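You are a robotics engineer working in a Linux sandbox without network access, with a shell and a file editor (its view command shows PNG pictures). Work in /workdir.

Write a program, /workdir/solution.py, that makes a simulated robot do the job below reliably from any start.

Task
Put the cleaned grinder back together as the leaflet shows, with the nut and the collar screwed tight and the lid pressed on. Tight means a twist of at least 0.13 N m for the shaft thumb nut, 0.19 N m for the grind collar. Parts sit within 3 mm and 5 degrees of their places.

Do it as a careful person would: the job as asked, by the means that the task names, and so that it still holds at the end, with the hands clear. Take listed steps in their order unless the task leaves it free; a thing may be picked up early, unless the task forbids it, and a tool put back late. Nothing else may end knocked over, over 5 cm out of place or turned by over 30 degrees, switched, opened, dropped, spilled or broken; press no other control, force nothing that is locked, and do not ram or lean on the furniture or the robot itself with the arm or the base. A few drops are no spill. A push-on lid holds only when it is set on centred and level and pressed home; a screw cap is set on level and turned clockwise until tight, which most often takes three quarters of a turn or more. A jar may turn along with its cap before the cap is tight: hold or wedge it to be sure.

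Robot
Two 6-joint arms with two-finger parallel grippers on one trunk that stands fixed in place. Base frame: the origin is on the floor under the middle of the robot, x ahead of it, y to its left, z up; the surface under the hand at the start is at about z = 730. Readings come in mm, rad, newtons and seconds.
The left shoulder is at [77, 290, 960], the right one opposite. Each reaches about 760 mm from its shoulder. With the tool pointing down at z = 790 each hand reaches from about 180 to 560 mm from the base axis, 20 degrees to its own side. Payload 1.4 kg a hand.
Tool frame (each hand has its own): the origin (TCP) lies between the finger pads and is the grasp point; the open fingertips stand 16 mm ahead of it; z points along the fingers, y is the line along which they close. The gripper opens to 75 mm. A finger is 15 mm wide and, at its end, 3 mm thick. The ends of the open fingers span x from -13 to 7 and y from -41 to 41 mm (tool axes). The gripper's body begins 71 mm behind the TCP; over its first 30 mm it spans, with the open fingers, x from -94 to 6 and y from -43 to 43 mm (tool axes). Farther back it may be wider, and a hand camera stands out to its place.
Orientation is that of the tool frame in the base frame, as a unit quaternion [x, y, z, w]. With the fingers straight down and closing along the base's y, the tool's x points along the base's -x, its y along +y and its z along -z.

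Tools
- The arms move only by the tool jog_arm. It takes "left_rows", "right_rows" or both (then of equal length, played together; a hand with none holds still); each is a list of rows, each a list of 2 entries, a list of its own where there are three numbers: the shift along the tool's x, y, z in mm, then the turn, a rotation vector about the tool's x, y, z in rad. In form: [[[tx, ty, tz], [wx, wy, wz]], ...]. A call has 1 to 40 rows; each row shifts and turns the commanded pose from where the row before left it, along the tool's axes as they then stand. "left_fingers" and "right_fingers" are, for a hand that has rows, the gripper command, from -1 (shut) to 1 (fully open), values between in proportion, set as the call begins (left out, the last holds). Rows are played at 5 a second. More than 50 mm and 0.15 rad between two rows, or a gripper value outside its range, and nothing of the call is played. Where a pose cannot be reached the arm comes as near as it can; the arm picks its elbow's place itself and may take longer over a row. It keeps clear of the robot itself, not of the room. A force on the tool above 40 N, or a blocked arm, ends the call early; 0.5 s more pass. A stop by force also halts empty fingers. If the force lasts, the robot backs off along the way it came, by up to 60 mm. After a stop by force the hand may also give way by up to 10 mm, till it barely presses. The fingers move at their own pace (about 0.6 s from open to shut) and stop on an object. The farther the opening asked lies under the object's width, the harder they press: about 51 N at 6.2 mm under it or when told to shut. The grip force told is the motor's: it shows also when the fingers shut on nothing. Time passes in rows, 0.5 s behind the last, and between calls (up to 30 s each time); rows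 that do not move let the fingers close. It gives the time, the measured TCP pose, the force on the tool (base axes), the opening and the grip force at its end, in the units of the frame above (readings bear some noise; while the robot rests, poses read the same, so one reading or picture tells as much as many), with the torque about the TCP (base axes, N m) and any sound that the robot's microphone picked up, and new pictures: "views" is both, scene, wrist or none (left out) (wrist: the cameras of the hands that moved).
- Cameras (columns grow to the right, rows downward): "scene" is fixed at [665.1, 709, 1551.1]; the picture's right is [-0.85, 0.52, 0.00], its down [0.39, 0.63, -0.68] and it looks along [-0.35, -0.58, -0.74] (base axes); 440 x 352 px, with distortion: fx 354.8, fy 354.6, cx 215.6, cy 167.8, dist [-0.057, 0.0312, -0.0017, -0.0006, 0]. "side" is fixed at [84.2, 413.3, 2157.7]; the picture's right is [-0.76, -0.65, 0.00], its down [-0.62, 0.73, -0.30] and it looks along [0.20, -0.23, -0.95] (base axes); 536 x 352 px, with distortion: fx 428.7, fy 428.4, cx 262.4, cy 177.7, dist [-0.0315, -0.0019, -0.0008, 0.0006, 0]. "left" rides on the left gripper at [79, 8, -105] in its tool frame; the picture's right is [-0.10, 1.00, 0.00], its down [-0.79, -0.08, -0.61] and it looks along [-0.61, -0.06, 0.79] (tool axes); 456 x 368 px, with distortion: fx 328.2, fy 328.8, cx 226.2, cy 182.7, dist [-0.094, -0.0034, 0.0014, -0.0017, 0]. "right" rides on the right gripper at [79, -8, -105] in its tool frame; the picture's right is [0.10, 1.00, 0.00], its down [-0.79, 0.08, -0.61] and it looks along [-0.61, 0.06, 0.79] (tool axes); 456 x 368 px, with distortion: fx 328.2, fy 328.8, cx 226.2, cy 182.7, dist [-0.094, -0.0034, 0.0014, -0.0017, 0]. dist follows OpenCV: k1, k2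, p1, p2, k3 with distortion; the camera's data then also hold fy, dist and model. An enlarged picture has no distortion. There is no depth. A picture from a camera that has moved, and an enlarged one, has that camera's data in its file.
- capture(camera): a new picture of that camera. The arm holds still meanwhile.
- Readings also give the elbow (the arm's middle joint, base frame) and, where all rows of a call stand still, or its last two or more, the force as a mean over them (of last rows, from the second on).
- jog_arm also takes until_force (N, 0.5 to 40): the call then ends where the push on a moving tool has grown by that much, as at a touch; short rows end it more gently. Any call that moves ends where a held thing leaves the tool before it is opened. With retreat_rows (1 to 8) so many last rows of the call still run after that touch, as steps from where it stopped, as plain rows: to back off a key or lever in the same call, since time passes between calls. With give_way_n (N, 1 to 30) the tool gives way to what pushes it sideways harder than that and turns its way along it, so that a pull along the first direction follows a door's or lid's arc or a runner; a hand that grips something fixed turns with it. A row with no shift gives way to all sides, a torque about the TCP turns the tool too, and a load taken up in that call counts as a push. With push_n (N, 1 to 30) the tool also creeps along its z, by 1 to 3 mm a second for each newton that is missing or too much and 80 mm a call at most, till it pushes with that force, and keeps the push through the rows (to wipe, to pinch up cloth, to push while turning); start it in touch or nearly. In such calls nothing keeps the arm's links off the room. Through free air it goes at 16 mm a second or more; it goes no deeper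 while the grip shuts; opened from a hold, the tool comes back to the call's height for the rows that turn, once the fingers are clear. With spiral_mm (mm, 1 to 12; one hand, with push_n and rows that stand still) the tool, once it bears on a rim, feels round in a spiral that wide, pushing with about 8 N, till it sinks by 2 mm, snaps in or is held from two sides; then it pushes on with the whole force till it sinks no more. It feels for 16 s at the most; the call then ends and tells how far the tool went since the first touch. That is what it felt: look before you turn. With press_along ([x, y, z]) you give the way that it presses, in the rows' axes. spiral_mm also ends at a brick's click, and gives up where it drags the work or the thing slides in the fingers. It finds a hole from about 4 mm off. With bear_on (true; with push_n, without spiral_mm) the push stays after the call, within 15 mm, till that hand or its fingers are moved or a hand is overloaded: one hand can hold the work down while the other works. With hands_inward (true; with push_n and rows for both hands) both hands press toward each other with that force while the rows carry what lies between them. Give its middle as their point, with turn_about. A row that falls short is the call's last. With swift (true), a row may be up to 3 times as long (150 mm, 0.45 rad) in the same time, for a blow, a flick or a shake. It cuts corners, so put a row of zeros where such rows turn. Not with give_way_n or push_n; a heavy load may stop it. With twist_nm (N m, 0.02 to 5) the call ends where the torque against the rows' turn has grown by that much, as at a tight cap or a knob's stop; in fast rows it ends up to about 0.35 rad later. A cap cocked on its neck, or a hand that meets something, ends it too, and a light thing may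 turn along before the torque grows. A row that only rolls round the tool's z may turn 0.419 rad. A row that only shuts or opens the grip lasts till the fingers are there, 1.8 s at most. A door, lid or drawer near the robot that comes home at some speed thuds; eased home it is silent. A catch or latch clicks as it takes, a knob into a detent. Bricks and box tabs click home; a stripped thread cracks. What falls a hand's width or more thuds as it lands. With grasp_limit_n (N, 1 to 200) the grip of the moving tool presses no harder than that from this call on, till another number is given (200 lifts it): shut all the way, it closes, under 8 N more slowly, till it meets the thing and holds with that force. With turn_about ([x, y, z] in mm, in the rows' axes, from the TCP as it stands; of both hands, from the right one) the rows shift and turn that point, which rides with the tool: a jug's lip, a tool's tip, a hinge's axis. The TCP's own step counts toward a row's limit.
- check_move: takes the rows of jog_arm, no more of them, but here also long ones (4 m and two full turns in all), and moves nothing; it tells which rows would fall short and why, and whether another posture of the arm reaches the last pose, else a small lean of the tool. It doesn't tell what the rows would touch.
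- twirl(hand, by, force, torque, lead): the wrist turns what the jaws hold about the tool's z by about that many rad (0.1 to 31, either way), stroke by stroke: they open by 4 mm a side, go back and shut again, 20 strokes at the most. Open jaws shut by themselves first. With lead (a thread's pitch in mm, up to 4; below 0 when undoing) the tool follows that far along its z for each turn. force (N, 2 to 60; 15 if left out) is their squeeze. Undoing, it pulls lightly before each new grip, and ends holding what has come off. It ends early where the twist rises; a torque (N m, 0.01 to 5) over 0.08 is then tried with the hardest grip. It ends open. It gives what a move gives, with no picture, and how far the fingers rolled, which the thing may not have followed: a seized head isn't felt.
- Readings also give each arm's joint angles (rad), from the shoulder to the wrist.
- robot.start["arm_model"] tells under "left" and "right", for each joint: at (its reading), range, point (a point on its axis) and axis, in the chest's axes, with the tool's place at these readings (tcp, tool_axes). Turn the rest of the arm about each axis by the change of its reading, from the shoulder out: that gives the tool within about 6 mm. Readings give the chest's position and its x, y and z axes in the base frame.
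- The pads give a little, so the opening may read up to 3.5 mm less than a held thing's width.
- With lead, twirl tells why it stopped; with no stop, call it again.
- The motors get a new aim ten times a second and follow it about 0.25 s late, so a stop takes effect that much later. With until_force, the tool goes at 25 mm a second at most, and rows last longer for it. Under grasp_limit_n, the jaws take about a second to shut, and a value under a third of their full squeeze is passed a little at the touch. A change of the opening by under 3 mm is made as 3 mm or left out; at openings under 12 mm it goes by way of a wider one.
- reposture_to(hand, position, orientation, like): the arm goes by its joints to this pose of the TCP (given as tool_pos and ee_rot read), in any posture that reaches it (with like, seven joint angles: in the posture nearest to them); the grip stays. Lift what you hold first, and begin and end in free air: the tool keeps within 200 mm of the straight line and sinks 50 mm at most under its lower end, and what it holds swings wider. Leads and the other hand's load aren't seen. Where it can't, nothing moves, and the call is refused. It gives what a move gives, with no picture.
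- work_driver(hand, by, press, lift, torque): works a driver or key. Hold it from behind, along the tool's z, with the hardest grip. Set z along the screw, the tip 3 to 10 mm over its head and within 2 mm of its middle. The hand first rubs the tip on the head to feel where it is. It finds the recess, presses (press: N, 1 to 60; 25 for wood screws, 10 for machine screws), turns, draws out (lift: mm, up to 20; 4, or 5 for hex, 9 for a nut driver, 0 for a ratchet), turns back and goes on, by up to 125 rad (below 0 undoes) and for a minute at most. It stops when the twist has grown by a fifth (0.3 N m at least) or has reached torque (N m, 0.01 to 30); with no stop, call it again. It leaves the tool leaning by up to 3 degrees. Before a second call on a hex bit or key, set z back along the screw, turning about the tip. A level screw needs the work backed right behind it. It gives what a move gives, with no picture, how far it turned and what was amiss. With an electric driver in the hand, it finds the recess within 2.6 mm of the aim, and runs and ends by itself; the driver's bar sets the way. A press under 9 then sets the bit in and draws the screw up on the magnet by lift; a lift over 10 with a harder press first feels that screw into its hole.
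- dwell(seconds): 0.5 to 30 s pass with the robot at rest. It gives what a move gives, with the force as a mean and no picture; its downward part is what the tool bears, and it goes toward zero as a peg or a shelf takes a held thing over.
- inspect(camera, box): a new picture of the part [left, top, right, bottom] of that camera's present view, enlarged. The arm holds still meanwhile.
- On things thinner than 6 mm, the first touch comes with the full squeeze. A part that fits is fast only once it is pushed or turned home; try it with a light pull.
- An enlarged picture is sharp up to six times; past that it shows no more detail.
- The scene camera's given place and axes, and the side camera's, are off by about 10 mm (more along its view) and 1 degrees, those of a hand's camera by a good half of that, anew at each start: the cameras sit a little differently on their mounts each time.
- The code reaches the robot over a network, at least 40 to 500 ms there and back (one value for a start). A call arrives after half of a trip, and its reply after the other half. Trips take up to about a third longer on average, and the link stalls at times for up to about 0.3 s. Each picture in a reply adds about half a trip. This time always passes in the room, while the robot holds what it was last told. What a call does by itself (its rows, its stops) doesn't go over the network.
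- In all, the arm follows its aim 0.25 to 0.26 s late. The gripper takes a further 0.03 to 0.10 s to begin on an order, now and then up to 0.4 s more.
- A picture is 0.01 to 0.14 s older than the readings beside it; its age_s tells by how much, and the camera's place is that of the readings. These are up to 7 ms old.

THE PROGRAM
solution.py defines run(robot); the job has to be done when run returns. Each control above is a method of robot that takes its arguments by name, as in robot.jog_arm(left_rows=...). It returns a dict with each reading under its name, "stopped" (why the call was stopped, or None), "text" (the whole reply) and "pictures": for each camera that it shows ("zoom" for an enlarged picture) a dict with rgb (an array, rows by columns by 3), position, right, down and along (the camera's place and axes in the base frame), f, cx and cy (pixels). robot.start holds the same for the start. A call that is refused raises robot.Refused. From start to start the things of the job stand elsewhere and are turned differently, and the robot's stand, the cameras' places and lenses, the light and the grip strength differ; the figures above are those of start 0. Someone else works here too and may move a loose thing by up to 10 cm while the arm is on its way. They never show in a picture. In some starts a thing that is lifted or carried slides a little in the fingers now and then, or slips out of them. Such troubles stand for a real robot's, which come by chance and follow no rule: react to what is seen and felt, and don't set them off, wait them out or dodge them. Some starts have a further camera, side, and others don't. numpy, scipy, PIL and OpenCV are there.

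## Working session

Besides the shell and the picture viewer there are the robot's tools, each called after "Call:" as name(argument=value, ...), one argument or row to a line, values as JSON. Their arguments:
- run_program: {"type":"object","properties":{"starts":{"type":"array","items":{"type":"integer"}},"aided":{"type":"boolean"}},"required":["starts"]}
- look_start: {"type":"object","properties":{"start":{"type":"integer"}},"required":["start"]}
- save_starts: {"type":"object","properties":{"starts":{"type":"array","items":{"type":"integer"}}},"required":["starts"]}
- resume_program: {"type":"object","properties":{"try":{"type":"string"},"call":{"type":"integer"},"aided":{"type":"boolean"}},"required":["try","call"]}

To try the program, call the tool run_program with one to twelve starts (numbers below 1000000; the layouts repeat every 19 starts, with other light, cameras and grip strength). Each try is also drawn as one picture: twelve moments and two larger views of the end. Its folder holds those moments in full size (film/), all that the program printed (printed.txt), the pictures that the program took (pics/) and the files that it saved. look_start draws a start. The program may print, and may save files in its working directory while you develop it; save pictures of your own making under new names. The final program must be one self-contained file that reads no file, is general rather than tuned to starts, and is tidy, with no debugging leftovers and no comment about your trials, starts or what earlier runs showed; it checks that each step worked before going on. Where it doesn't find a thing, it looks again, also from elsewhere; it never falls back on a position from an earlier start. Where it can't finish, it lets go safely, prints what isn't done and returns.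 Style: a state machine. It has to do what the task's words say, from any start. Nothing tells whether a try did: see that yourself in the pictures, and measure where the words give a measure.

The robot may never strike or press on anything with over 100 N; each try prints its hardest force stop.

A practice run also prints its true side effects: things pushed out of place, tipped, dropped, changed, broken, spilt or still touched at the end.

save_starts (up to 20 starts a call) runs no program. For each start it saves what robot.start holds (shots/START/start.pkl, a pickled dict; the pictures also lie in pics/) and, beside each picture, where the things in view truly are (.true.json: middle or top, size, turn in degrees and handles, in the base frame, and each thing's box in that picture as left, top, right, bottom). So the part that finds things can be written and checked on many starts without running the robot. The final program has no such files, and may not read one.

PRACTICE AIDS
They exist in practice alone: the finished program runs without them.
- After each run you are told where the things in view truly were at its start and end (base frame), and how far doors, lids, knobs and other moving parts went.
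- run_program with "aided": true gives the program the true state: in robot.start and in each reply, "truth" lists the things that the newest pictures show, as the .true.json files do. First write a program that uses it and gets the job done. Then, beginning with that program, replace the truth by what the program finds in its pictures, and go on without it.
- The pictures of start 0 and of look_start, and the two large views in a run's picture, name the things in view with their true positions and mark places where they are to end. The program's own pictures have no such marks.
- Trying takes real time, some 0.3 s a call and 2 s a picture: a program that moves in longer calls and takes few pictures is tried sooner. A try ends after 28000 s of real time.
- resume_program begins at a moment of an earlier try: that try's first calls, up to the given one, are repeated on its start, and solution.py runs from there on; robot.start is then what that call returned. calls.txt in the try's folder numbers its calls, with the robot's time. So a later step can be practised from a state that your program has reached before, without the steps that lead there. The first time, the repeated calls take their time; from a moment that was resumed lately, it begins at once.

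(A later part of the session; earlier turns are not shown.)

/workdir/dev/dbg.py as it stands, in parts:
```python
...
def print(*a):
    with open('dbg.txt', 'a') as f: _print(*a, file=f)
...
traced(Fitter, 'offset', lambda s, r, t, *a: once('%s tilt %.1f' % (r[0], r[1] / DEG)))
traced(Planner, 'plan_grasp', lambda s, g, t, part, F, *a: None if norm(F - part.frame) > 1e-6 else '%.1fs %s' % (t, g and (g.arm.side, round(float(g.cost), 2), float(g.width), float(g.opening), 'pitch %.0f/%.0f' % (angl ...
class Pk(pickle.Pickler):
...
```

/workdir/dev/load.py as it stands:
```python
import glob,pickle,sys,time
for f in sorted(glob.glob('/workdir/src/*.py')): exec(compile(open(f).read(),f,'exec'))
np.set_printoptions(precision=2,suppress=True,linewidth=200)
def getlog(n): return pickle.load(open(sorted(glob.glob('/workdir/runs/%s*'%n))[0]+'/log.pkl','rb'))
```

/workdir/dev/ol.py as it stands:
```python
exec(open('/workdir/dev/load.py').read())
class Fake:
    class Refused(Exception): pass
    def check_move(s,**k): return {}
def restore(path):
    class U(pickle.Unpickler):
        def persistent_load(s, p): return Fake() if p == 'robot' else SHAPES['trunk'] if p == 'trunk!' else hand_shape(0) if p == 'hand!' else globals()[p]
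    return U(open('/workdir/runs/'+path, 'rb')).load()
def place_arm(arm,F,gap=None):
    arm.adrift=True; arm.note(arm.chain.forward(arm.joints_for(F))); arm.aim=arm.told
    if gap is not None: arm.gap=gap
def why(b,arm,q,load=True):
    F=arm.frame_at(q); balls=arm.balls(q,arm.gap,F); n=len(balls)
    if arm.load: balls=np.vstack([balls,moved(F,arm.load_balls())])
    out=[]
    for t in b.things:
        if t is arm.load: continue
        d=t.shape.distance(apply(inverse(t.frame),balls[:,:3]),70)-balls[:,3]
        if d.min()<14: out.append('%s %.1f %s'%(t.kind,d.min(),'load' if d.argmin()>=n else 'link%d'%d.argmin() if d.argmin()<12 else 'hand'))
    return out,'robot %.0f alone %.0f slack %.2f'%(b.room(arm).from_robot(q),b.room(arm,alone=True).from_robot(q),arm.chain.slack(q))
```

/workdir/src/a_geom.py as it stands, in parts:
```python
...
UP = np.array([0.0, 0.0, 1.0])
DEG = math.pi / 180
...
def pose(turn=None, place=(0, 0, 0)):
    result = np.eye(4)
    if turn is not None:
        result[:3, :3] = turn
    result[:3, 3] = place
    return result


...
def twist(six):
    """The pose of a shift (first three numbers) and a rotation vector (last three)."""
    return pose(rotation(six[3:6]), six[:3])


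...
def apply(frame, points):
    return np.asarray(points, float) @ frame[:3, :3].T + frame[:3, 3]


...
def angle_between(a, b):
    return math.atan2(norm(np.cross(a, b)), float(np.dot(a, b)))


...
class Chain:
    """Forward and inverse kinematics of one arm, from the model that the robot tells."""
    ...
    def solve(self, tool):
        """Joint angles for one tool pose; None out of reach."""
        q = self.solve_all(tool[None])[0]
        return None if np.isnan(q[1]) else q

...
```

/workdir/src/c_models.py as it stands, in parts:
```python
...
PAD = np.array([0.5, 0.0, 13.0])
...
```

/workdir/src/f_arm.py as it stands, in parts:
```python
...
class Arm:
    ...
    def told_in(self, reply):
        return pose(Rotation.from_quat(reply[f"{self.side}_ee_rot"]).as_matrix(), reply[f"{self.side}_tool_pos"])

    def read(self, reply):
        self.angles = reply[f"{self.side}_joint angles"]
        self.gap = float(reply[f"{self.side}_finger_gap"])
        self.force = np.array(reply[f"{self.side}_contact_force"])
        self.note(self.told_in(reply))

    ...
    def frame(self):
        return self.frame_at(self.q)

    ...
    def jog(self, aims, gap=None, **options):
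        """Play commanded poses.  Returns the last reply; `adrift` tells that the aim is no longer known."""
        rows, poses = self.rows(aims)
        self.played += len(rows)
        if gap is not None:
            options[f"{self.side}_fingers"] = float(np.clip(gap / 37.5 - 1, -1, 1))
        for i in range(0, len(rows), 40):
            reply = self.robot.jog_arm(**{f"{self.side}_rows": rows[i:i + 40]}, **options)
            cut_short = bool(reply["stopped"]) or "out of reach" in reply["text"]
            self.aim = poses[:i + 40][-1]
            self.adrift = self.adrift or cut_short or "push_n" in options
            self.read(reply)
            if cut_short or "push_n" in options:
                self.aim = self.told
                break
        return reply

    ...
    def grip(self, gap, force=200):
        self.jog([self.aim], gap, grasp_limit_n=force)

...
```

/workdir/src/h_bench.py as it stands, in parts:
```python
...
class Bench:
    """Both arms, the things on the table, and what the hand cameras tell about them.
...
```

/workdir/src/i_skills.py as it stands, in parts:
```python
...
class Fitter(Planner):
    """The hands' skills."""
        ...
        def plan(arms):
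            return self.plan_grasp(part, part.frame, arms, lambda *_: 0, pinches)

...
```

```bash
cd /workdir && cat src/k_find.py
```

```text
# ---------------------------------------------------------------- finding things

CELL = 5.0
CELLS = np.mgrid[120:900:CELL, -750:750:CELL, :1][..., 0].transpose(1, 2, 0)

# Colours are lightness, red over green and green over blue, each against the board's wood: a middle and a leeway.
SHADES = np.array([(1 / 3, 1 / 3, 1 / 3), (1, -1, 0), (0, 1, -1)], np.float32)
GREY = np.array([-12, -19, -28], np.float32)
STEEL, BRASS = ((-20, -11, -19), (130, 12, 19)), ((-30, 9, 64), (90, 15, 28))
PAPER, BLUE, BLACK = ((50, -14, -20), (35, 9, 12)), ((-85, -39, -59), (70, 13, 15)), ((-170, -13, -25), (70, 12, 14))
COLOURS = {"body": BLUE, "carrier": ((-90, 78, -4), (80, 24, 25)), "hopper": BLUE, "guard": ((-45, 44, 58), (75, 16, 32)),
           "collar": STEEL, "bellows": BLACK, "cup": STEEL, "lid": ((-78, 28, 12), (45, 13, 17)), "ring": STEEL,
           "chute": BLACK, "sweeper": BRASS, "cone": STEEL, "nut": BRASS, "spacer": ((50, -15, -26), (50, 10, 13)),
           "spring": STEEL}

# Where the left hand looks from at first, the right one in mirror: x, y, z, yaw, and pitch in degrees.
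LOOKOUTS = [(370, 420, 965, 1.0, 0), (310, 290, 980, 0, -5), (380, 330, 965, -1.2, 0),
            (350, 160, 965, 1.0, 0), (290, 110, 980, -0.2, -5), (330, 130, 965, -1.3, 0)]


def votes_from(views, maps, z):
    """For each cell of the table's plan, the mean of what the views' maps tell about it at a height."""
    points = CELLS + np.multiply.outer(z, UP)
    total, count = np.zeros((2, *CELLS.shape[:2]))
    for view, values in zip(views, maps):
        shown = view.look_up(view.open, points) * np.minimum(view.scale(points) / 1.5, 1) ** 2
        total, count = total + shown * view.look_up(values, points), count + shown
    return total / (count + 0.2), count


def footprint(votes, outline, yaw=0.0, seam=4):
    """For each cell, the mean of the votes under an outline that is put there, less that of a seam round it."""
    half = math.ceil(np.linalg.norm(outline, axis=1).max() / CELL) + seam + 1
    corners = np.array(outline) @ rotation((0, 0, yaw))[:2, :2].T / CELL + half
    inner = cv2.fillPoly(np.zeros((2 * half + 1,) * 2, np.float32), [np.round(corners[:, ::-1]).astype(np.int32)], 1)
    outer = cv2.dilate(inner, np.ones((2 * seam + 1,) * 2)) - inner
    return cv2.filter2D(votes, -1, inner / inner.sum() - 0.5 * outer / outer.sum(), borderType=cv2.BORDER_CONSTANT)


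def best_place(votes, outline, yaws, z):
    """The pose, at a height, in which an outline gathers the most votes; and how many."""
    rates = [footprint(votes, outline, yaw) for yaw in yaws]
    k = int(np.argmax([values.max() for values in rates]))
    return shift(*CELLS.reshape(-1, 3)[rates[k].argmax()] + z * UP) @ spin(z=yaws[k]), rates[k].max()


def likeness(shade, colour):
    return np.clip(2 * (1.4 - np.linalg.norm((shade - np.float32(colour[0])) / np.float32(colour[1]), axis=-1)), 0, 1)


@dataclass
class Find:
    """What came of trying a shape at a place."""

    merit: float
    place: np.ndarray
    shown: float = 0.0
    frame: np.ndarray = None
    spread: tuple = None
    views: list = None


class Finder(Fastener):
    """Finding the board, the leaflet, the body and the parts in pictures of the table.

    `tried` keeps the finds of the present search, `absent` the kinds and places that came to nothing.
    """

    def __init__(self, robot):
        super().__init__(robot)
        self.parts, self.missing, self.views, self.tried, self.absent = [], [], [], {}, []
        self.part = self.body = self.board = self.hope = None

    def overlook(self, arm, view):
        """Note in a view which pixels are not hidden by the robot itself."""
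        view.arm, view.play = arm, arm.play
        view.hands = [(hand_shape(round(arm.gap)), arm.frame, 2.0), STAND]
        ground = view.ground(view.pixels(8), TABLE)
        shown = ~hidden_by(view.hands, ground.reshape(-1, 3), view.eye).reshape(ground.shape[:2]) & (view.scale(ground) > 0.7)
        view.open = cv2.resize(cv2.erode(shown.astype(np.float32), np.ones((2, 2))), tuple(view.size // 2))
        view.shade = 100 * np.log(cv2.resize(view.rgb, tuple(view.size // 2), interpolation=cv2.INTER_AREA)
                                  + np.float32(8)) @ SHADES.T
        return view

    @contextlib.contextmanager
    def back_at(self, view):
        """For a while, think of the arm that took a picture as standing where it stood then."""
        arm, told = view.arm, view.arm.told
        arm.note(view.told @ inverse(arm.camera.anchor))
        arm.play = view.play
        view.frame = arm.camera.frame
        yield
        arm.note(told)

    def off_board(self, points):
        """How far points lie outside the board's outline; below zero over it."""
        return (np.abs(apply(inverse(self.board.frame), points)[..., :2]) - self.board.shape.high[:2]).max(axis=-1)

    def support(self, points):
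        return np.where(self.off_board(points) < 0, BOARD, TABLE)

    def on_table(self, points):
        """Whether points lie on the board or on the table round it."""
        return (self.off_board(points) < 220) & (apply(inverse(self.board.frame), points)[..., 0] > -215)

    def vacant(self):
        """Which cells of the table's plan lie neither under a known thing nor under the robot's stand."""
        cells = (self.on_table(CELLS) & (SHAPES["trunk"].distance(CELLS.reshape(-1, 3) + BOARD * UP, 9) > 3).reshape(CELLS.shape[:2]))
        cells = cells.astype(np.uint8)
        for thing in self.things:
            if thing.kind not in ("board", "dock") and thing.holder not in self.arms:
                corners = (apply(thing.frame, thing.shape.points) - CELLS[0, 0])[:, 1::-1] / CELL
                cv2.fillPoly(cells, [cv2.convexHull(np.round(corners).astype(np.int32))], 0)
        return cells

    def find_board(self, views):
        """Find the board, and from its outline where each hand's camera truly was."""
        warmths = [np.log(view.rgb[..., 0] + np.float32(30)) - np.log(view.rgb[..., 2] + np.float32(30)) for view in views]
        wood = [warmth > np.percentile(warmth, 25) + 0.3 for warmth in (cv2.GaussianBlur(w, (0, 0), 0.7) for w in warmths)]
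        frame, share = best_place(votes_from(views, wood, BOARD)[0], BOARD_OUTLINE, np.arange(-90, 90, 2) * DEG, BOARD)
        if share < 0.3:
            raise Setback("the board is not to be seen")
        self.board = self.add("board", frame, (12, 12, 0.1, 0.001, 0.001, 0.03))
        shown = [len(view.edges(self.board.shape, self.board.frame, view.hands)[0]) for view in views]
        order, prior, rounds = np.argsort(shown)[::-1], (self.belief.mean, self.belief.cov), []
        wood = [ndimage.label(ndimage.binary_opening(mask, iterations=3))[0].astype(np.int16) for mask in wood]
        while len(rounds) < 2 or len(rounds) < 5 and max(rounds)[0] < 0.72:
            self.belief.mean, self.belief.cov = map(np.copy, prior)
            fits = [self.register(views[i], wood[i]) for i in order]
            rounds.append((sum(fit.score * fit.count for fit in fits if fit) / sum(shown), len(rounds),
                           self.belief.mean, self.belief.cov))
            order = np.r_[order[2:8], order[:2], order[8:]]
        self.belief.mean, self.belief.cov = max(rounds)[2:]
        self.things.append(Thing(self.belief, "dock", shift(*DOCK), (1, 1, 0.1, 0.001, 0.001, 0.01), self.board))

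    def register(self, view, patches):
        """Fit the board's outline in a view, led by the numbered patches of wood colour that lie on it."""
        with self.back_at(view):
            inner = view.project(apply(self.board.frame, np.mgrid[-120:121:20, -380:381:20, :1].reshape(3, -1).T))
            inner = inner[view.holds(inner)].astype(int)
            mask = ndimage.binary_fill_holes(np.isin(patches, np.setdiff1d(patches[inner[:, 1], inner[:, 0]], 0)))
            sketch = view.cut()
            sketch.tone = cv2.GaussianBlur(np.dstack([mask] * 3) * np.float32(100), (0, 0), 1)
            return self.fit(view.cut(), view.arm.camera, self.board, covers=view.hands, sketch=sketch)

    def study(self, view):
        """Refer a view's colours to the board's wood, and note how much each pixel stands out from the bare top."""
        with self.back_at(view):
            ground = view.ground(view.pixels(2), BOARD)
        beside = self.off_board(ground)
        near = (view.open > 0.9) & self.on_table(ground)
        view.odd = np.zeros_like(view.open)
        if near.sum() < 2000:
            view.open = view.odd
            return
        view.shade = view.shade - np.median((view.shade - (beside > 0)[..., None] * GREY)[near], axis=0)
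        apart = []
        for plain, side in ((0 * GREY, -beside), (GREY, beside)):
            bare = (near & (side > 0) & (likeness(view.shade, (plain, (35, 8, 10))) > 0.5)).astype(np.float32)
            weights = cv2.blur(bare, (41, 41))[..., None]
            usual = (cv2.blur(view.shade * bare[..., None], (41, 41)) + 0.02 * plain) / (weights + 0.02)
            apart.append(np.linalg.norm((view.shade - usual) / np.float32((26, 7, 9)), axis=-1) + 99 * (side < -6))
        view.odd = np.clip(np.minimum(*apart) - 1, 0, 1).astype(np.float32)
        for thing in self.things:
            self.blot(view, thing)

    def blot(self, view, thing):
        """What a known thing covers tells nothing about other things."""
        points = apply(thing.frame, thing.shape.points)
        points = points[(points - view.eye) @ view.frame[:3, 2] > 30]
        if thing is not self.board and len(points) > 2:
            outline = cv2.convexHull(np.round(view.project(points) / 2).astype(np.int32))
            cv2.fillPoly(view.open, [outline], 0)
            cv2.polylines(view.open, [outline], True, 0, 12 if thing.kind == "leaflet" else 3)

    def find_leaflet(self, views):
        """Find the leaflet by the front edge of its paper behind the board."""
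        votes = votes_from(views, [likeness(view.shade, PAPER) for view in views], TABLE + 8)[0]
        paper = np.maximum.accumulate(votes * (apply(inverse(self.board.frame), CELLS)[..., 0] > self.board.shape.high[0] - 30))
        front = np.maximum(paper - np.roll(paper, 4, axis=0), 0)
        frame, share = best_place(front, rounded(10, 10, 210, 1), np.arange(-40, 41, 2) * DEG, TABLE)
        if share > 0.15:
            leaflet = self.add("leaflet", frame, (8, 8, 0.1, 0.001, 0.001, 0.03))
            for view in views:
                self.blot(view, leaflet)
        return share

    def holders(self, kind):
        """The poses in which the board's holders bear a part."""
        held = {"spacer": [shift(*POST)], "chute": [shift(*DOCK) @ spin(z=yaw) @ shift(36, 0, 2) for yaw in (0, math.pi)]}
        return [self.board.frame @ local for local in held.get(kind, ())]

    def rests(self, kind, place, ups, yaws=None):
        """The poses, each with its spreads, in which a thing may lie at a place."""
        shape, beside = SHAPES[kind], self.off_board(place)
        radius, middle = norm((shape.high - shape.low)[:2]) / 2.8, (shape.low + shape.high) / 2 * (kind != "body")
        outward = [self.off_board(place + step) - beside for step in np.eye(3)]
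        slants = [(0, level) for level, fits in ((BOARD, beside < 15), (TABLE, beside > radius - 15)) if fits]
        if -0.7 * radius - 8 < beside < radius + 8 or kind == "body" and beside > -130:
            slants += [(min(share * (BOARD - TABLE) / radius, 0.6), TABLE) for share in (0.5, 0.8)]
        rests = []
        for up, (tilt, level) in itertools.product(ups, slants):
            period = TURN if norm(up[:2]) and not shape.period else shape.period
            loose = 0.08 if tilt or kind == "chute" or norm(up[:2]) else 0.03 if len(slants) > 1 else 0.005
            for yaw in np.arange(0, period + 0.01, 0.22) if yaws is None else yaws:
                frame = (shift(*place) @ spin(*tilt * np.cross(UP, outward)) @ spin(z=yaw) @ pose(swing(up, UP))
                         @ shift(*-middle))
                rests.append((lowered(shape, frame, level), (4, 4, 0.3 + 20 * loose, loose, loose, 0.15)))
        return rests + [(frame, (2, 2, 1, 0.02, 0.02, 0.05)) for frame in self.holders(kind)
                        if norm(frame[:2, 3] - place[:2]) < 35]

    def unsteadiness(self, kind, frame):
        """By how many millimetres a thing in this pose would hover, sink in or topple."""
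        shape = SHAPES[kind]
        if kind == "body" or any(norm(frame[:3, 3] - held[:3, 3]) < 5 for held in self.holders(kind)):
            return 0.0
        points = apply(frame, sole(shape))
        beside = self.off_board(points)
        least, most = (points[:, 2] - np.where(beside < leeway, BOARD, TABLE) for leeway in (3, -3))
        borne = points[least < max(least.min(), 0) + 2.5, :2].astype(np.float32)
        inside = cv2.pointPolygonTest(cv2.convexHull(borne), apply(frame, shape.points.mean(axis=0))[:2].tolist(), True)
        return max(least.min(), -most.min(), -inside, 1.5) - 1.5

    def best_views(self, kind, place, views):
        """The views that show a place best, by their numbers, and the worth of each."""
        size = norm(SHAPES[kind].high - SHAPES[kind].low) / 2
        around = place + 0.5 * size * np.vstack([np.eye(3), -np.eye(3), np.zeros(3)])
        worths = np.array([view.look_up(view.open, around).mean() ** 3 * view.scale(place) for view in views])
        return [i for i in np.argsort(worths)[:-4:-1] if worths[i] > 0.25 * worths.max()], worths

    def examine(self, kind, place, views, likes, rests):
        """Try a thing's shape at a place in the views that show it best."""
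        shape = SHAPES[kind]
        size, (chosen, worths) = norm(shape.high - shape.low) / 2, self.best_views(kind, place, views)
        cuts = {i: views[i].cut(place, 1.3 * size + 20) for i in chosen}
        covers = {i: views[i].hands + self.covers(hands=())[:-1] for i in chosen}
        tints = {i: cv2.dilate(likes[i] * views[i].open, np.ones((5, 5))) for i in chosen}

        def judge(i, start, frame, spread):
            stiffness = np.linalg.inv(variance(spread, level_axes(shape, frame)))
            fit = refine(cuts[i], shape, start, stiffness, frame, covers[i])
            tint = views[i].look_up(tints[i], apply(fit.frame, fit.points)).sum() / max(fit.count, 1)
            whole = len(cuts[i].edges(shape, fit.frame, (), -1000)[0])
            merit = (fit.score - 1 / math.sqrt(fit.count + 4)) * (0.3 + 0.7 * tint) * min(1, fit.count / (0.55 * whole + 1))
            return merit * (1 - min(0.04 * self.unsteadiness(kind, fit.frame), 0.3)), fit.frame, spread

        best, firsts = Find(0.0, place, views=[views[i] for i in chosen]), []
        if not chosen:
            return best
        for frame in search(cuts[chosen[0]], shape, [rest[0] for rest in rests], 7 + 0.25 * size, covers[chosen[0]],
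                            5 + len(rests) // 25, True):
            rest = min(rests, key=lambda rest: abs(rest[0][2, 3] - frame[2, 3]) + norm(rest[0][:3, :3] - frame[:3, :3]))
            firsts.append(judge(chosen[0], frame, frame, rest[1]))
        for merit, frame, spread in sorted(firsts, key=lambda first: -first[0])[:3 + len(rests) // 60]:
            merits = [judge(i, (search(cuts[i], shape, [frame], 4, covers[i], 1) or [frame])[0], frame, spread)[0]
                      for i in chosen[1:]]
            merit = np.average([merit] + merits, weights=worths[chosen])
            if merit > best.merit:
                best = Find(merit, place, worths[chosen].sum(), frame, spread, best.views)
        return best

    def locate_body(self, views):
        """The likeliest find of the body, which is sought by its base."""
        likes = [view.odd * likeness(view.shade, BLUE) for view in views]
        votes = votes_from(views, likes, BOARD + 20)[0] * votes_from(views, [view.odd for view in views], BOARD + 20)[0]
        base = best_place(np.sqrt(votes), np.subtract(BASE_OUTLINE, (BASE_MIDDLE, 0)), np.arange(0, math.pi, 0.05), BOARD)[0]
        finds = []
        for frame in (base @ spin(z=turn) @ shift(-BASE_MIDDLE, 0, 50) for turn in (0, math.pi)):
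            rests = self.rests("body", frame[:3, 3], [UP], heading(frame[:3, 0]) + np.arange(-2, 3) * 0.1)
            finds.append(self.examine("body", frame[:3, 3], views, [view.odd for view in views], rests))
        return max(finds, key=lambda find: find.merit)

    def locate(self, kind, views, fallen=False):
        """The likeliest find of one kind of thing in the views."""
        if kind == "body":
            return self.locate_body(views)
        shape, best = SHAPES[kind], Find(0.0, None)
        radius, height = {"cup": (26, 52), "chute": (14, 15), "guard": (21, 10)}.get(
            kind, (min((shape.high - shape.low)[:2]) / 2, shape.high[2] / 2))
        ups = [UP, *CHUTE_UPS] if kind == "chute" else ups_of(kind) if fallen else [UP]
        likes = [view.odd * likeness(view.shade, COLOURS[kind]) for view in views]
        cells = CELLS + np.multiply.outer(self.support(CELLS) + height, UP)
        rates = footprint(votes_from(views, likes, cells[..., 2])[0], rounded(0, *[radius - 2] * 3), 0, 2) * self.vacant()
        least, tried, fresh = max(0.06, 0.25 * rates.max()), self.tried.setdefault((kind, fallen), []), 0
        while fresh < 5 and rates.max() > least and not (best.merit > 0.48 and radius > 12):
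            place = cells.reshape(-1, 3)[rates.argmax()]
            rates[np.linalg.norm(cells - place, axis=-1) < radius + 8] = 0
            chosen = [views[i] for i in self.best_views(kind, place, views)[0]]
            find = next((find for find in tried if norm(find.place - place) < 8 and set(find.views) == set(chosen)), None)
            if not find:
                find, fresh = self.examine(kind, place, views, likes, self.rests(kind, place, ups)), fresh + 1
                find.merit *= 0.85 ** sum(kind == other and norm(place - spot) < 15 for other, spot in self.absent)
                if kind == "spring" and find.merit and find.frame[2, 2] < 0.7:
                    find.merit -= 0.04
                tried.append(find)
            best = max(find, best, key=lambda find: find.merit)
        return best

    def adopt(self, thing, find, views):
        """Take a find for a thing."""
        thing.put(find.frame, find.spread, None, level_axes(thing.shape, find.frame))
        self.things.append(thing)
        for view in find.views:
            with self.back_at(view):
                self.fit(view.cut(thing.middle, norm(thing.shape.high - thing.shape.low)), view.arm.camera, thing,
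                         covers=view.hands + self.covers(thing, ())[:-1])
        for view in views:
            self.blot(view, thing)

    def view_from(self, arm, frame):
        self.travel(arm, frame, 0)
        return self.overlook(arm, self.panorama(arm))

    def peer(self, place, views):
        """One more view of a place, from a side that these views do not have; None if no hand gets there."""
        around = place + 22 * np.vstack([np.eye(3)[:2], -np.eye(3)[:2], UP])
        sides = [view.eye - place for view in views if view.look_up(view.open, around).mean() > 0.5]

        def merit(eye):
            fresh = min((angle_between(eye - place, side) for side in sides), default=1)
            return self.showing(around, eye) * min(1, 0.3 + 1.5 * fresh)

        for arm in sorted((arm for arm in self.arms if not arm.load), key=lambda arm: norm(place - arm.chain.base)):
            frame = self.viewpoint(arm, place, (290, 350, 230), merit)
            if frame is not None:
                try:
                    view = self.view_from(arm, frame)
                except Setback:
                    continue
                self.fit(view.cut(), arm.camera, self.board)
                self.study(view)
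                return view
        return None

    def gather(self):
        """Find the missing things.  Doubtful finds get a closer look, and then the places that were seen least.

        `hope` tells for each cell of the table's plan how likely they are there.
        """
        missing, views, hope = self.missing, self.views, self.hope
        cells, closely = CELLS + (BOARD + 8) * UP, []
        for _ in range(14):
            doubtful = []
            for thing in list(missing):
                find = self.locate(thing.kind, views, bool(self.part) or len(views) > 19)
                looks = sum(norm(find.place - place) < 40 for place in closely) if find.merit else 0
                if find.merit > 0.47 - 0.06 * min(looks, 2) and find.shown > 2.2 - looks:
                    missing.remove(thing)
                    self.adopt(thing, find, views)
                elif find.merit > 0.25 and looks < 2:
                    doubtful.append(find)
            self.unknown = max((thing.shape.high[2] + 10 for thing in missing), default=0)
            if not missing:
                self.views, self.tried = [], {}
                return
            unseen = hope * self.vacant() * np.exp(-2 * votes_from(views, [view.odd for view in views], BOARD + 8)[1])
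            place = cells.reshape(-1, 3)[cv2.GaussianBlur(unseen, (0, 0), 7).argmax()]
            if doubtful and (len(closely) % 2 or max(find.merit for find in doubtful) > 0.33):
                place = max(doubtful, key=lambda find: find.merit).place
            hope = hope * np.clip(np.linalg.norm(cells - place, axis=-1) / 120, 0.15, 1)
            closely.append(place)
            views += filter(None, [self.peer(place, views)])
        self.views, self.tried, self.hope = views[-10:], {}, np.sqrt(self.hope)
        raise Setback("not found: " + ", ".join(thing.kind for thing in missing))

    def survey(self):
        """Look over the whole table with both hands, and find the board and the leaflet."""
        views, self.unknown = [], SHAPES["body"].high[2]
        for arm in self.arms:
            self.park(self.other(arm))
            side = np.sign(arm.chain.base[1])
            for x, y, z, yaw, pitch in LOOKOUTS:
                with contextlib.suppress(Setback):
                    views.append(self.view_from(arm, hand_down((x, side * y, z), side * yaw, pitch * DEG)))
        self.find_board(views)
        for view in views:
            self.study(view)
        self.find_leaflet(views)
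        self.parts = [Thing(self.belief, kind, np.eye(4), [1] * 6) for kind in [*COLOURS, "spring", "spring"]]
        self.body = self.parts.pop(0)
        self.missing, self.views = [self.body, *self.parts], views
        self.hope = np.clip((130 - self.off_board(CELLS)) / 80, 0, 1)

    def lose(self, thing):
        """A thing has been moved or has fallen; it is to be sought round the place where it was."""
        self.hope = np.exp(-0.5 * (np.linalg.norm(CELLS[..., :2] - thing.middle[:2], axis=-1) / 90) ** 2) + 0.01
        if thing in self.things:
            self.things.remove(thing)
            self.missing.append(thing)
            self.absent.append((thing.kind, thing.middle))
```

```bash
cd /workdir && export OMP_NUM_THREADS=1 OPENBLAS_NUM_THREADS=1 && cat > dev/lint.py <<'E'
import ast, builtins, symtable, glob, re
src=''.join(open(f).read() for f in sorted(glob.glob('/workdir/src/*.py')))
top=symtable.symtable(src,'s','exec'); G={s.get_name() for s in top.get_symbols() if s.is_assigned() or s.is_imported() or s.is_namespace()}
def walk(t):
    for s in t.get_symbols():
        if s.is_global() and s.is_referenced() and s.get_name() not in G and not hasattr(builtins,s.get_name()): print('undefined',s.get_name(),'in',t.get_name())
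        if t.get_type()=='function' and s.is_local() and s.is_assigned() and not s.is_referenced() and s.get_name()!='_' and not any(s.get_name() in [x.get_name() for x in c.get_symbols()] for c in t.get_children()): print('unused local',s.get_name(),'in',t.get_name())
    for c in t.get_children(): walk(c)
walk(top)
for g in G:
    if len(re.findall(r'\b%s\b'%g,src))<2: print('unused global',g)
tree=ast.parse(src)
defs={n.name for n in ast.walk(tree) if isinstance(n,ast.FunctionDef)}
for d in defs:
    if len(re.findall(r'\b%s\b'%d,src))<2 and not d.startswith('__'): print('unused def',d)
stored={n.attr for n in ast.walk(tree) if isinstance(n,ast.Attribute) and isinstance(n.ctx,ast.Store)}
loaded={n.attr for n in ast.walk(tree) if isinstance(n,ast.Attribute) and isinstance(n.ctx,ast.Load)}
print('stored never loaded',stored-loaded)
cls={t.id for n in ast.walk(tree) if isinstance(n,ast.ClassDef) for b in n.body for t in ([b.target] if isinstance(b,ast.AnnAssign) else b.targets if isinstance(b,ast.Assign) else []) if isinstance(t,ast.Name)}
own={n.attr for n in ast.walk(tree) if isinstance(n,ast.Attribute) and isinstance(n.value,ast.Name) and n.value.id in('self','arm','part','thing','recipe','view','grasp','holds','thread','watcher')}
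print('unknown attrs',own-stored-defs-cls)
print('longest line',max(map(len,src.split('\n'))))
E
python3 dev/lint.py; ls runs/040_start1 runs/040_start10 runs/040_start0 runs/040_start12 | grep -v cp_ | tr '\n' ' '; for s in 0 1 10 12; do echo; echo == $s; grep '^!' runs/040_start$s/dbg.txt | head -8; done
```

```text
unused local side in hand_shape
unused local z in hand_shape
unused local y in hand_balls
unused local centres in weights
unused local marks in paced
unused local place in free
unused local inward in raised
unused local stiffness in fit
unused local view in sight
unused local yaws in __init__
unused local pitches in __init__
unused local goals in usable
unused local grip in __init__
unused local width in __init__
unused local others in seats
unused local first in seats
unused local stages in to_board
unused local look in set_down
unused local around in best_views
stored never loaded set()
unknown attrs set()
longest line 135
runs/040_start0: calls.txt dbg dbg.txt film film.png log.pkl pan pics printed.txt sb_01.pkl sb_02.pkl sb_03.pkl sb_04.pkl sb_05.pkl sb_06.pkl sb_07.pkl sb_08.pkl sb_09.pkl sb_10.pkl sb_11.pkl sb_12.pkl sb_13.pkl sb_14.pkl sb_15.pkl search.pkl solution.py wrench.pkl  runs/040_start1: calls.txt dbg dbg.txt film film.png log.pkl pan pics printed.txt sb_01.pkl sb_02.pkl sb_03.pkl sb_04.pkl sb_05.pkl sb_06.pkl sb_07.pkl sb_08.pkl sb_09.pkl sb_10.pkl sb_11.pkl sb_12.pkl sb_13.pkl sb_14.pkl sb_15.pkl search.pkl solution.py wrench.pkl  runs/040_start10: calls.txt dbg dbg.txt film film.png log.pkl pan pics printed.txt sb_01.pkl sb_02.pkl sb_03.pkl sb_04.pkl sb_05.pkl sb_06.pkl sb_07.pkl sb_08.pkl sb_09.pkl sb_10.pkl sb_11.pkl sb_12.pkl sb_13.pkl sb_14.pkl sb_15.pkl search.pkl solution.py wrench.pkl  runs/040_start12: calls.txt dbg dbg.txt film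 film.png log.pkl pan pics printed.txt sb_01.pkl search.pkl solution.py wrench.pkl 
== 0
! spring: the spring is not where it was [c531 t854 r1265]
! spring: the spring is not where it was [c538 t859 r1290]
! spring: the spring is not where it was [c555 t898 r1338]
! spring: the spring is not where it was [c608 t978 r1438]
! spring: not found: spring [c684 t1082 r1543]
! spring: not found: spring [c759 t1176 r1638]
! spring: the spring is not where it was [c825 t1255 r1738]
! spring: not found: spring [c897 t1349 r1833]

== 1
! chute: the chute cannot be taken as planned [c118 t192 r336]
! chute: the chute is not where it was [c120 t196 r341]
! chute: the chute is not where it was [c131 t228 r379]
! chute: the chute is not where it was [c144 t248 r421]
! chute: the chute is not where it was [c151 t267 r466]
! chute: the chute is not where it was [c158 t300 r497]
! chute: the chute is not where it was [c165 t318 r530]
! chute: the chute is not where it was [c172 t342 r566]

== 10
! chute: the chute is not where it was [c125 t178 r321]
! chute: the chute is not where it was [c137 t208 r384]
! chute: the chute is not where it was [c144 t235 r430]
! chute: the chute is not where it was [c156 t288 r515]
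! chute: the chute is not where it was [c168 t339 r569]
! chute: the chute is not where it was [c175 t351 r605]
! chute: the chute is not where it was [c187 t385 r652]
! chute: the chute is not where it was [c194 t407 r689]

== 12
! chute: the chute is not where it was [c135 t214 r381]
```

```bash
cd /workdir && export OMP_NUM_THREADS=1 OPENBLAS_NUM_THREADS=1 && cat > dev/sim.py <<'E'
# ideal kinematic robot with no pictures, for exercising code paths
exec(open('/workdir/dev/ol.py').read())
import traceback
class Ideal(Fake):
    def __init__(s,b): s.b=b; s.n=0; s.width=None
    def reply(s,arm,T,gap):
        q=arm.chain.solve(T); ang=np.zeros(7); ang[Chain.JOINTS]=q if q is not None else arm.q
        return {'stopped':None,'text':'',arm.side+'_ee_rot':Rotation.from_matrix(T[:3,:3]).as_quat(),arm.side+'_tool_pos':T[:3,3],arm.side+'_joint angles':ang.tolist(),arm.side+'_finger_gap':gap,arm.side+'_contact_force':[0,0,getattr(s,'fz',0)]}
    def jog_arm(s,**k):
        s.n+=1; arm=s.b.arms['right_rows' in k]; T=arm.aim
        for a,w in k[arm.side+'_rows']: T=T@twist(np.r_[a,w])
        gap=arm.gap
        if arm.side+'_fingers' in k:
            gap=37.5*(1+k[arm.side+'_fingers'])
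            if gap<0.1 and 'grasp_limit_n' in k and s.width: gap=s.width
        return s.reply(arm,T,gap)
    def reposture_to(s,hand,position,orientation,like):
        arm=s.b.arms[hand=='right']; return s.reply(arm,pose(Rotation.from_quat(orientation).as_matrix(),position),arm.gap)
def ideal(path):
    b=restore(path); r=Ideal(b); b.robot=r
    for a in b.arms: a.robot=r; a.squash=1.0; a.force=np.zeros(3); a.spoilt=[]
    return b
Bench.sight=lambda s,arm,things,*a,**k:[True]*len(things)
_co=Fitter.close_on
def co(s,part,grasp,plan):
    def p(arms):
        g=plan(arms)
        if g: s.robot.width=g.width-1
        return g
    g=_co(s,part,grasp,p); print('   grasp',g.arm.side,'cost %.1f width %.1f'%(g.cost,g.width),'pad',apply(g.local,PAD),'pitch %.0f'%(angle_between((part.frame@g.local)[:3,2],-UP)/DEG)); return g
Fitter.close_on=co
def step(b,n=12,until=('check',)):
    st=b.decide
    for i in range(n*2):
        t=time.process_time(); name=st.__name__
        if name in until: break
        try: st=st()
        except Exception as e: print('EXC',name,e); print(''.join(traceback.format_tb(e.__traceback__)[-3:])); return
        if name!='decide': print(name,'%.1fs'%(time.process_time()-t),'direct',b.direct,'at',b.part.middle,'up',b.part.frame[2,:3],'calls',b.robot.n,flush=True)
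E
cat > tmp/t1.py <<'E'
exec(open('/workdir/dev/sim.py').read())
for p in sys.argv[1:]:
    print('=====',p); b=ideal(p); print(b.part.kind,b.part.middle,b.part.frame[2,:3],b.part.holder, 'body',b.body.frame[:3,3]); step(b)
E
(timeout 550 python3 tmp/t1.py 040_start1/sb_01.pkl 040_start10/sb_01.pkl > tmp/o1.txt 2>&1 &  timeout 550 python3 tmp/t1.py 040_start0/sb_02.pkl 040_start12/sb_01.pkl > tmp/o2.txt 2>&1; wait); cat tmp/o1.txt tmp/o2.txt
```

```text
===== 040_start1/sb_01.pkl
chute [648.64  16.45 757.3 ] [0.39 0.   0.92] None body [466.6  -74.65 741.74]
fetch 4.5s direct True at [648.64  16.45 757.3 ] up [0.39 0.   0.92] calls 0
   grasp left cost 5.8 width 22.0 pad [-27.53  -5.32  39.51] pitch 48
draw_out 1.9s direct False at [425.24  45.39 758.12] up [0.39 0.   0.92] calls 13
   grasp left cost 3.4 width 21.5 pad [-14.   0.  33.] pitch 13
fetch 5.8s direct False at [426.48  44.52 791.07] up [0.39 0.01 0.92] calls 20
lay_aside 0.9s direct False at [380.83  44.96 757.11] up [0.39 0.   0.92] calls 26
   grasp right cost 2.1 width 21.5 pad [-14.   0.  33.] pitch 43
fetch 0.3s direct True at [381.75  46.53 789.98] up [0.39 0.01 0.92] calls 34
seat 0.6s direct True at [538.7  -81.01 849.78] up [-0.08  0.    1.  ] calls 43
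===== 040_start10/sb_01.pkl
chute [678.83  53.02 741.51] [-0.18 -0.98 -0.01] None body [514.53 -12.04 740.2 ]
fetch 1.1s direct True at [678.83  53.02 741.51] up [-0.18 -0.98 -0.01] calls 0
   grasp left cost 5.8 width 17.0 pad [-36.18  -7.74  29.26] pitch 48
draw_out 1.4s direct False at [613.96 238.11 754.09] up [-0.18 -0.98 -0.01] calls 12
   grasp left cost 23.5 width 22.0 pad [-0.  0.  6.] pitch 25
fetch 1.6s direct False at [613.37 239.79 787.69] up [-0.18 -0.98 -0.01] calls 19
lay_aside 1.8s direct False at [383.44 115.48 751.02] up [ 0. -1.  0.] calls 25
   grasp left cost 20.7 width 22.0 pad [0. 0. 6.] pitch 20
fetch 9.1s direct False at [385.02 114.56 783.62] up [ 0.   -1.    0.01] calls 32
lay_aside 1.6s direct False at [383.46 115.51 751.02] up [ 0. -1.  0.] calls 38
   grasp left cost 20.7 width 22.0 pad [0. 0. 6.] pitch 20
fetch 8.7s direct False at [385.04 114.59 783.62] up [ 0.   -1.    0.01] calls 45
lay_aside 1.5s direct False at [383.46 115.51 751.02] up [ 0. -1.  0.] calls 51
   grasp left cost 20.7 width 22.0 pad [0. 0. 6.] pitch 20
fetch 9.2s direct False at [385.04 114.59 783.62] up [ 0.   -1.    0.01] calls 58
lay_aside 1.8s direct False at [383.46 115.51 751.02] up [ 0. -1.  0.] calls 64
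   grasp left cost 20.7 width 22.0 pad [0. 0. 6.] pitch 20
fetch 9.2s direct False at [385.04 114.59 783.62] up [ 0.   -1.    0.01] calls 71
lay_aside 1.6s direct False at [383.46 115.51 751.02] up [ 0. -1.  0.] calls 77
===== 040_start0/sb_02.pkl
spring [478.98  86.89 744.15] [ 1.    0.   -0.05] None body [450.15  14.04 740.44]
fetch 38.8s direct True at [478.98  86.89 744.15] up [ 1.    0.   -0.05] calls 0
   grasp left cost 2.7 width 11.0 pad [4.18 0.35 6.81] pitch 37
draw_out 4.0s direct False at [346.82 121.49 744.9 ] up [ 1.   -0.01 -0.05] calls 12
   grasp left cost 69.1 width 9.0 pad [0. 0. 7.] pitch 3
fetch 39.9s direct False at [348.58 120.4  777.2 ] up [ 1.   -0.   -0.05] calls 19
lay_aside 15.4s direct False at [328.58 -29.11 744.49] up [1. 0. 0.] calls 26
fetch 41.1s direct True at [328.58 -29.11 744.49] up [1. 0. 0.] calls 26
   grasp left cost 2.1 width 12.0 pad [3.42 0.19 7.61] pitch 30
draw_out 0.9s direct False at [326.12  47.22 744.27] up [ 1.   -0.    0.01] calls 38
fetch 40.8s direct True at [326.12  47.22 744.27] up [ 1.   -0.    0.01] calls 38
   grasp left cost 2.0 width 11.0 pad [ 3.84 -0.05  6.23] pitch 30
draw_out 1.0s direct False at [347.7   97.65 744.06] up [ 1.   -0.    0.01] calls 50
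fetch 40.3s direct True at [347.7   97.65 744.06] up [ 1.   -0.    0.01] calls 50
   grasp left cost 2.1 width 11.0 pad [3.73 0.03 6.65] pitch 30
draw_out 0.9s direct False at [326.64  45.86 743.17] up [ 1.   -0.    0.02] calls 62
fetch 40.2s direct True at [326.64  45.86 743.17] up [ 1.   -0.    0.02] calls 62
   grasp left cost 2.4 width 11.0 pad [ 4.02  0.03 11.84] pitch 30
draw_out 1.4s direct False at [324.88  97.14 744.32] up [ 1.   -0.    0.03] calls 74
fetch 36.3s direct True at [324.88  97.14 744.32] up [ 1.   -0.    0.03] calls 74
   grasp left cost 1.9 width 11.0 pad [4.29 0.18 6.08] pitch 30
draw_out 0.7s direct False at [326.63  45.87 743.23] up [ 1.   -0.    0.03] calls 86
fetch 30.4s direct True at [326.63  45.87 743.23] up [ 1.   -0.    0.03] calls 86
===== 040_start12/sb_01.pkl
chute [174.88 -26.68 741.69] [0.01 1.   0.01] None body [ 240.72 -136.12  741.43]
fetch 12.4s direct True at [174.88 -26.68 741.69] up [0.01 1.   0.01] calls 0
   grasp right cost 4.8 width 25.0 pad [-0.02  6.46  4.99] pitch 0
draw_out 8.0s direct False at [239.64  -8.57 750.27] up [0.02 1.   0.01] calls 13
   grasp right cost 23.8 width 22.0 pad [0. 0. 6.] pitch 36
fetch 12.1s direct False at [239.77  -7.81 781.81] up [0.02 1.   0.01] calls 20
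lay_aside 0.9s direct False at [ 469.59 -107.4   759.89] up [-0.  0. -1.] calls 26
   grasp right cost 11.9 width 22.0 pad [ 0.  0. 14.] pitch 50
fetch 18.3s direct False at [ 471.47 -106.94  792.64] up [-0. -0. -1.] calls 33
lay_aside 2.9s direct False at [ 469.47 -107.42  765.24] up [1. 0. 0.] calls 39
   grasp left cost 4.2 width 21.5 pad [-14.   0.  33.] pitch 35
fetch 11.7s direct False at [ 470.6  -108.46  798.89] up [ 1.    0.   -0.01] calls 47
lay_aside 0.7s direct False at [ 469.53 -107.19  757.02] up [0.39 0.   0.92] calls 53
   grasp right cost 1.1 width 21.5 pad [-14.   0.  33.] pitch 13
fetch 0.1s direct True at [ 470.99 -106.5   789.94] up [ 0.39 -0.    0.92] calls 61
seat 0.4s direct True at [ 312.76 -140.75  849.6 ] up [-0.08  0.    1.  ] calls 71
```

```bash
cd /workdir && export OMP_NUM_THREADS=1 OPENBLAS_NUM_THREADS=1 && cat src/c_models.py | sed -n 1,202p
```

```text
# ---------------------------------------------------------------- the hand, the grinder and its parts

TABLE, BOARD = 730.0, 740.0
TURN = 2 * math.pi

# Sections of a finger: z, front x, back x, and from half the opening out: pad, front edge, back edge.
FINGER = np.array([(16.0, 6.95, -3.3, -0.57, 2.8, 2.8), (-10.55, 7.0, -27.85, 0.89, 7.65, 6.6),
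                   (-34.0, 7.2, -49.5, 2.18, 17.15, 14.1), (-52.4, 7.45, -70.0, 3.2, 24.6, 21.0),
                   (-70.2, 7.9, -85.0, 4.2, 24.0, 21.0)])
HAND_BALLS = np.array([(x, y, z, 8) for x in np.linspace(-87, -1, 8) for y in np.linspace(-36, 36, 7) for z in (-78, -94)] +
                      [(-44, 0, -115, 35), (-44, 0, -150, 35), (-85, 0, -118, 28),
                       (82, 0, -110, 28), (50, 0, -132, 16), (15, 0, -148, 16)], float)
# The hand as the robot's own check for collisions sees it.
COARSE_HAND = np.array([(x, side * y, z, r) for side in (1, -1) for x, y, z, r in (
    (-9, 39, 9, 19), (5, 56, -40, 12), (-20, 63, -70, 14), (-74, 52, -58, 19), (-35, 55, -31, 13),
    (-35, 5, -140, 37), (32, 5, -140, 17), (71, 13, -107, 17), (90, 16, -112, 13))], float)
PAD = np.array([0.5, 0.0, 13.0])


@functools.lru_cache(64)
def hand_shape(gap):
    """The gripper, with the edges that its own camera sees."""
    shape = Shape()
    for side in (1, -1):
        levels = [[(x, side * (gap / 2 + y), z) for x, y in ((front, pad), (front, thick), (back, thin), (back, pad))]
                  for z, front, back, pad, thick, thin in FINGER]
        for lower, upper in zip(levels, levels[1:]):
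            shape.hull(lower + upper)
        shape.path([level[1] for level in levels])
        shape.path([level[3] for level in levels[:3]])
        shape.edge(np.linspace(levels[0][0], levels[0][1], 8)[1:-1], [(0, 1, 0)] * 6)
    shape.box((-96, 11), (-62, 62), (-101, -66), shown=False)
    shape.lathe([(0, -200), (30, -200), (30, -101), (0, -101)], centre=(-44, 0))
    return shape


@functools.lru_cache(64)
def hand_balls(gap):
    """The gripper as balls (x, y, z, radius) for testing room; they grow with the distance from the tips."""
    balls = []
    for k, z in enumerate(np.r_[17, 14, 11, 8:-68:-3.5]):
        front, _, pad, thick, thin = (np.interp(-z, -FINGER[:, 0], FINGER[:, column]) for column in range(1, 6))
        back = z - 25.5
        inner = int((front - back) / (3.5 + 0.15 * (17 - z))) if k < 5 or k % 2 else 0
        for share in np.linspace(0, 1, 2 + inner):
            for y in (pad, thick + share * (thin - thick)):
                balls += [(front + share * (back - front), side * (gap / 2 + y), z, 0.03 * (17 - z)) for side in (1, -1)]
    return np.vstack([balls, HAND_BALLS])


def turned(profile, sides=(), rims=None, period=0.0):
    shape = Shape(1.0, period)
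    shape.lathe(profile, [i for i, (r, _) in enumerate(profile) if r] if rims is None else rims, sides)
    return shape


def rounded(x, half_x, half_y, radius):
    """Outline of a rectangle with round corners whose middle is at (x, 0)."""
    return [(x + sx * (half_x - radius) + radius * math.cos(angle), sy * (half_y - radius) + radius * math.sin(angle))
            for k, (sx, sy) in enumerate(((1, 1), (-1, 1), (-1, -1), (1, -1)))
            for angle in np.linspace(k, k + 1, 5) * TURN / 4]


SLOTS = [TURN / 6, TURN / 2, -TURN / 6]
BASE_MIDDLE = 38.7
BOARD_OUTLINE, BASE_OUTLINE = rounded(0, 160, 420, 12), rounded(BASE_MIDDLE, 90, 55, 21.3)
POST, DOCK, PEGS = (-20, 375, 8), (-83.5, 215, 0), [(5, y, 0) for y in (130, 182.5, 235)]


def body_shape():
    """Origin under the shaft, x toward the cup."""
    shape = Shape(1.5, TURN)
    floor, top, inner, outer = 129.8, 150.0, 29.7, 39.7
    shape.lathe([(0, floor), (4, floor), (4, 172.6), (3, 174.3), (0, 174.3)], (1, 2, 3), (1,))
    wall = [(inner, floor), (inner, top), (outer, top), (outer, floor)]
    for slot in SLOTS:
        arc = (slot + 17 * DEG, slot + 103 * DEG)
        shape.lathe(wall, (0, 1, 2), (2,), arc=arc)
        for angle in arc:
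            shape.path(apply(spin(z=angle), [(r, 0, z) for r, z in wall + wall[:1]]))
        shape.lathe([(0, floor), (2.23, floor), (2.23, 138.2), (1.26, 139.2), (0, 139.2)], (1, 3), (1,),
                    centre=(35 * math.cos(slot), 35 * math.sin(slot)))
    shape.lathe([(0, 23.6), (42.4, 23.6), (42.4, 126.1), (41.3, 127.5), (41.3, floor), (0, floor)], (1, 2, 3, 4), (1,))
    shape.box((39, 54.5), (-12, 12), (98.1, 115.9))
    shape.path([(x, y, 115.9) for x, y in ((45.5, -8.8), (51.9, -8.8), (51.9, 8.8), (45.5, 8.8), (45.5, -8.8))])
    shape.lathe([(27.9, 23.6), (27.9, 25.6), (32.1, 25.6), (32.1, 23.6)], range(4), centre=(89.9, 0))
    shape.prism(BASE_OUTLINE, 9, 23.6, levels=(9, 23.6))
    shape.box((-40, 117), (-44, 44), (0, 9), shown=False)
    return shape


def chute_shape():
    """Origin in the spout's mouth, x away from the tower."""
    shape = turned([(8, 0), (11, 0), (11, 37.7), (9.2, 39.9), (0, 39.9), (0, 25), (8, 25)], (1,), (0, 1, 2), TURN)
    shape.circle(9.2, 39.9, arc=(-2.3, 2.3))
    shape.prism([(-6.3, -10.6), (-39.6, -10.6), (-39.6, 10.6), (-6.3, 10.6)], 26, 39.7, corners=range(4))
    for z in (26, 39.7):
        shape.path([(-6.3, -10.6, z), (-39.6, -10.6, z), (-39.6, 10.6, z), (-6.3, 10.6, z)])
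    shape.box((-38.5, -33.5), (-8, 8), (11.7, 26))
    return shape


def sweeper_shape():
    shape = turned([(4.65, 0), (19.8, 0), (19.8, 2.45), (8.85, 2.45), (8.85, 12), (4.65, 12)], (3,), period=TURN / 3)
    for k in range(3):
        shape.box((8.85, 19.55), (-0.92, 0.92), (2.45, 5.2), spin(z=k * TURN / 3))
    return shape


def cone_shape():
    shape = turned([(4.55, 0), (14.3, 0), (9.7, 17.2), (4.55, 17.2)], (), (0, 3), TURN / 9)
    shape.fluted(14.9, 0.63, 9, 0.3, 3.13)
    shape.fluted(10.1, 0.43, 9, 17.2)
    return shape


def carrier_shape():
    shape = turned([(21.3, 0), (29, 0), (29, 24), (26.1, 24), (25, 22.7), (25, 6.9), (21.3, 6.9)], (1,),
                   period=TURN / 3)
    for k in range(3):
        shape.box((28.5, 39.3), (-5.4, 5.4), (9.2, 12.8), spin(z=k * TURN / 3))
    return shape


def guard_shape():
    shape = turned([(17.55, 0.5), (21.5, 0.9), (21.5, 9.8), (17.55, 10)], (1,))
    shape.lathe([(0, 8.4), (10.8, 8.4), (10.8, 10), (6.3, 10), (6.3, 28.4), (4.9, 30), (0, 30)], range(1, 6), (3,))
    return shape


def board_shape():
    """Origin in the middle of its top, y along its length."""
    shape = Shape(6.0)
    shape.prism(BOARD_OUTLINE, TABLE - BOARD, 0, levels=(0,))
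    shape.lathe([(0, 0), (5.5, 0), (5.5, 8), (0, 8)], centre=POST[:2])
    for peg in PEGS:
        shape.lathe([(0, 0), (2, 0), (2, 6), (0, 6)], centre=peg[:2])
    return shape


def dock_shape():
    """The board's holder for the chute."""
    shape = Shape()
    shape.box((-7.7, 7.7), (-12, 12), (0, 28))
    return shape


def leaflet_shape():
    """The card and its stand.  Origin on the table under the middle of its lower edge, x to its back."""
    shape = Shape(6.0)
    corners = [(x, y, z) for x, z in ((0, 0), (155, 268), (260, 0)) for y in (-212, 212)]
    shape.hull(corners)
    shape.path([corners[i] for i in (0, 2, 3, 1, 0)])
    return shape


def unseen_shape():
    """All that lies on the table below a level."""
    shape = Shape()
    shape.hull(list(itertools.product((170, 1000), (-800, 800), (-300, 0))))
    return shape


def trunk_shape():
    """The robot's stand, in the base frame."""
    shape = Shape()
    shape.box((-200, 156), (-425, 425), (700, 850), shown=False)
    shape.box((-200, 30), (-60, 60), (700, 1600), shown=False)
    for y in (-300, 300):
        shape.lathe([(0, 850), (51, 850), (51, 1015), (0, 1015)], centre=(60, y))
    return shape


SHAPES = {
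    "trunk": trunk_shape(),
    "unseen": unseen_shape(),
    "board": board_shape(),
    "dock": dock_shape(),
    "leaflet": leaflet_shape(),
    "body": body_shape(),
    "cup": turned([(0, 0), (26.5, 0), (26.5, 58), (24.3, 58), (24.3, 3.4), (0, 3.4)], (1,)),
    "chute": chute_shape(),
    "sweeper": sweeper_shape(),
    "cone": cone_shape(),
    "spacer": turned([(4.55, 0.2), (8.3, 0.2), (8.3, 3.8), (4.55, 3.8)], (1,)),
    "nut": turned([(4.25, 0), (9, 0), (8.85, 11.85), (4.25, 11.85)], (1,)),
    "spring": turned([(3.05, 0), (4.5, 0), (4.5, 14), (3.05, 14)], (1,)),
    "carrier": carrier_shape(),
    "ring": turned([(17, 0), (23.5, 0), (23.5, 22), (20.3, 22)], (1,), (1, 2, 3)),
    "collar": turned([(40.5, 0), (44, 0), (44, 23.2), (44, 25.3), (43.05, 26.4), (28.3, 26.4), (28.3, 45), (23.5, 45),
                      (22.6, 43.9), (22.6, 26.2), (18.9, 26.2), (18.9, 23.1), (40.5, 23.1)], (1, 5),
                     (0, 1, 2, 3, 4, 5, 6, 7, 8, 10, 11)),
    "guard": guard_shape(),
    "hopper": turned([(18.7, 0), (22, 0), (22, 7), (28.5, 7), (28.5, 36), (25.8, 36), (25.8, 22), (18.7, 11.7)],
                     (3,), (0, 1, 3, 4, 5, 7)),
    "bellows": turned([(22.5, 0), (25, 0), (25, 6), (27.8, 6), (28, 38), (22.5, 38)], (3,), (0, 1, 3, 4, 5)),
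    "lid": turned([(0, 0), (21.5, 0), (21.5, 5), (28.5, 5), (28.5, 15), (26.5, 18), (0, 18)], (3,), (1, 3, 4, 5)),
}
# The stand as something that hides things: shape, pose and margin.
STAND = (SHAPES["trunk"], shift(6, 0, 7), 3.0)
```

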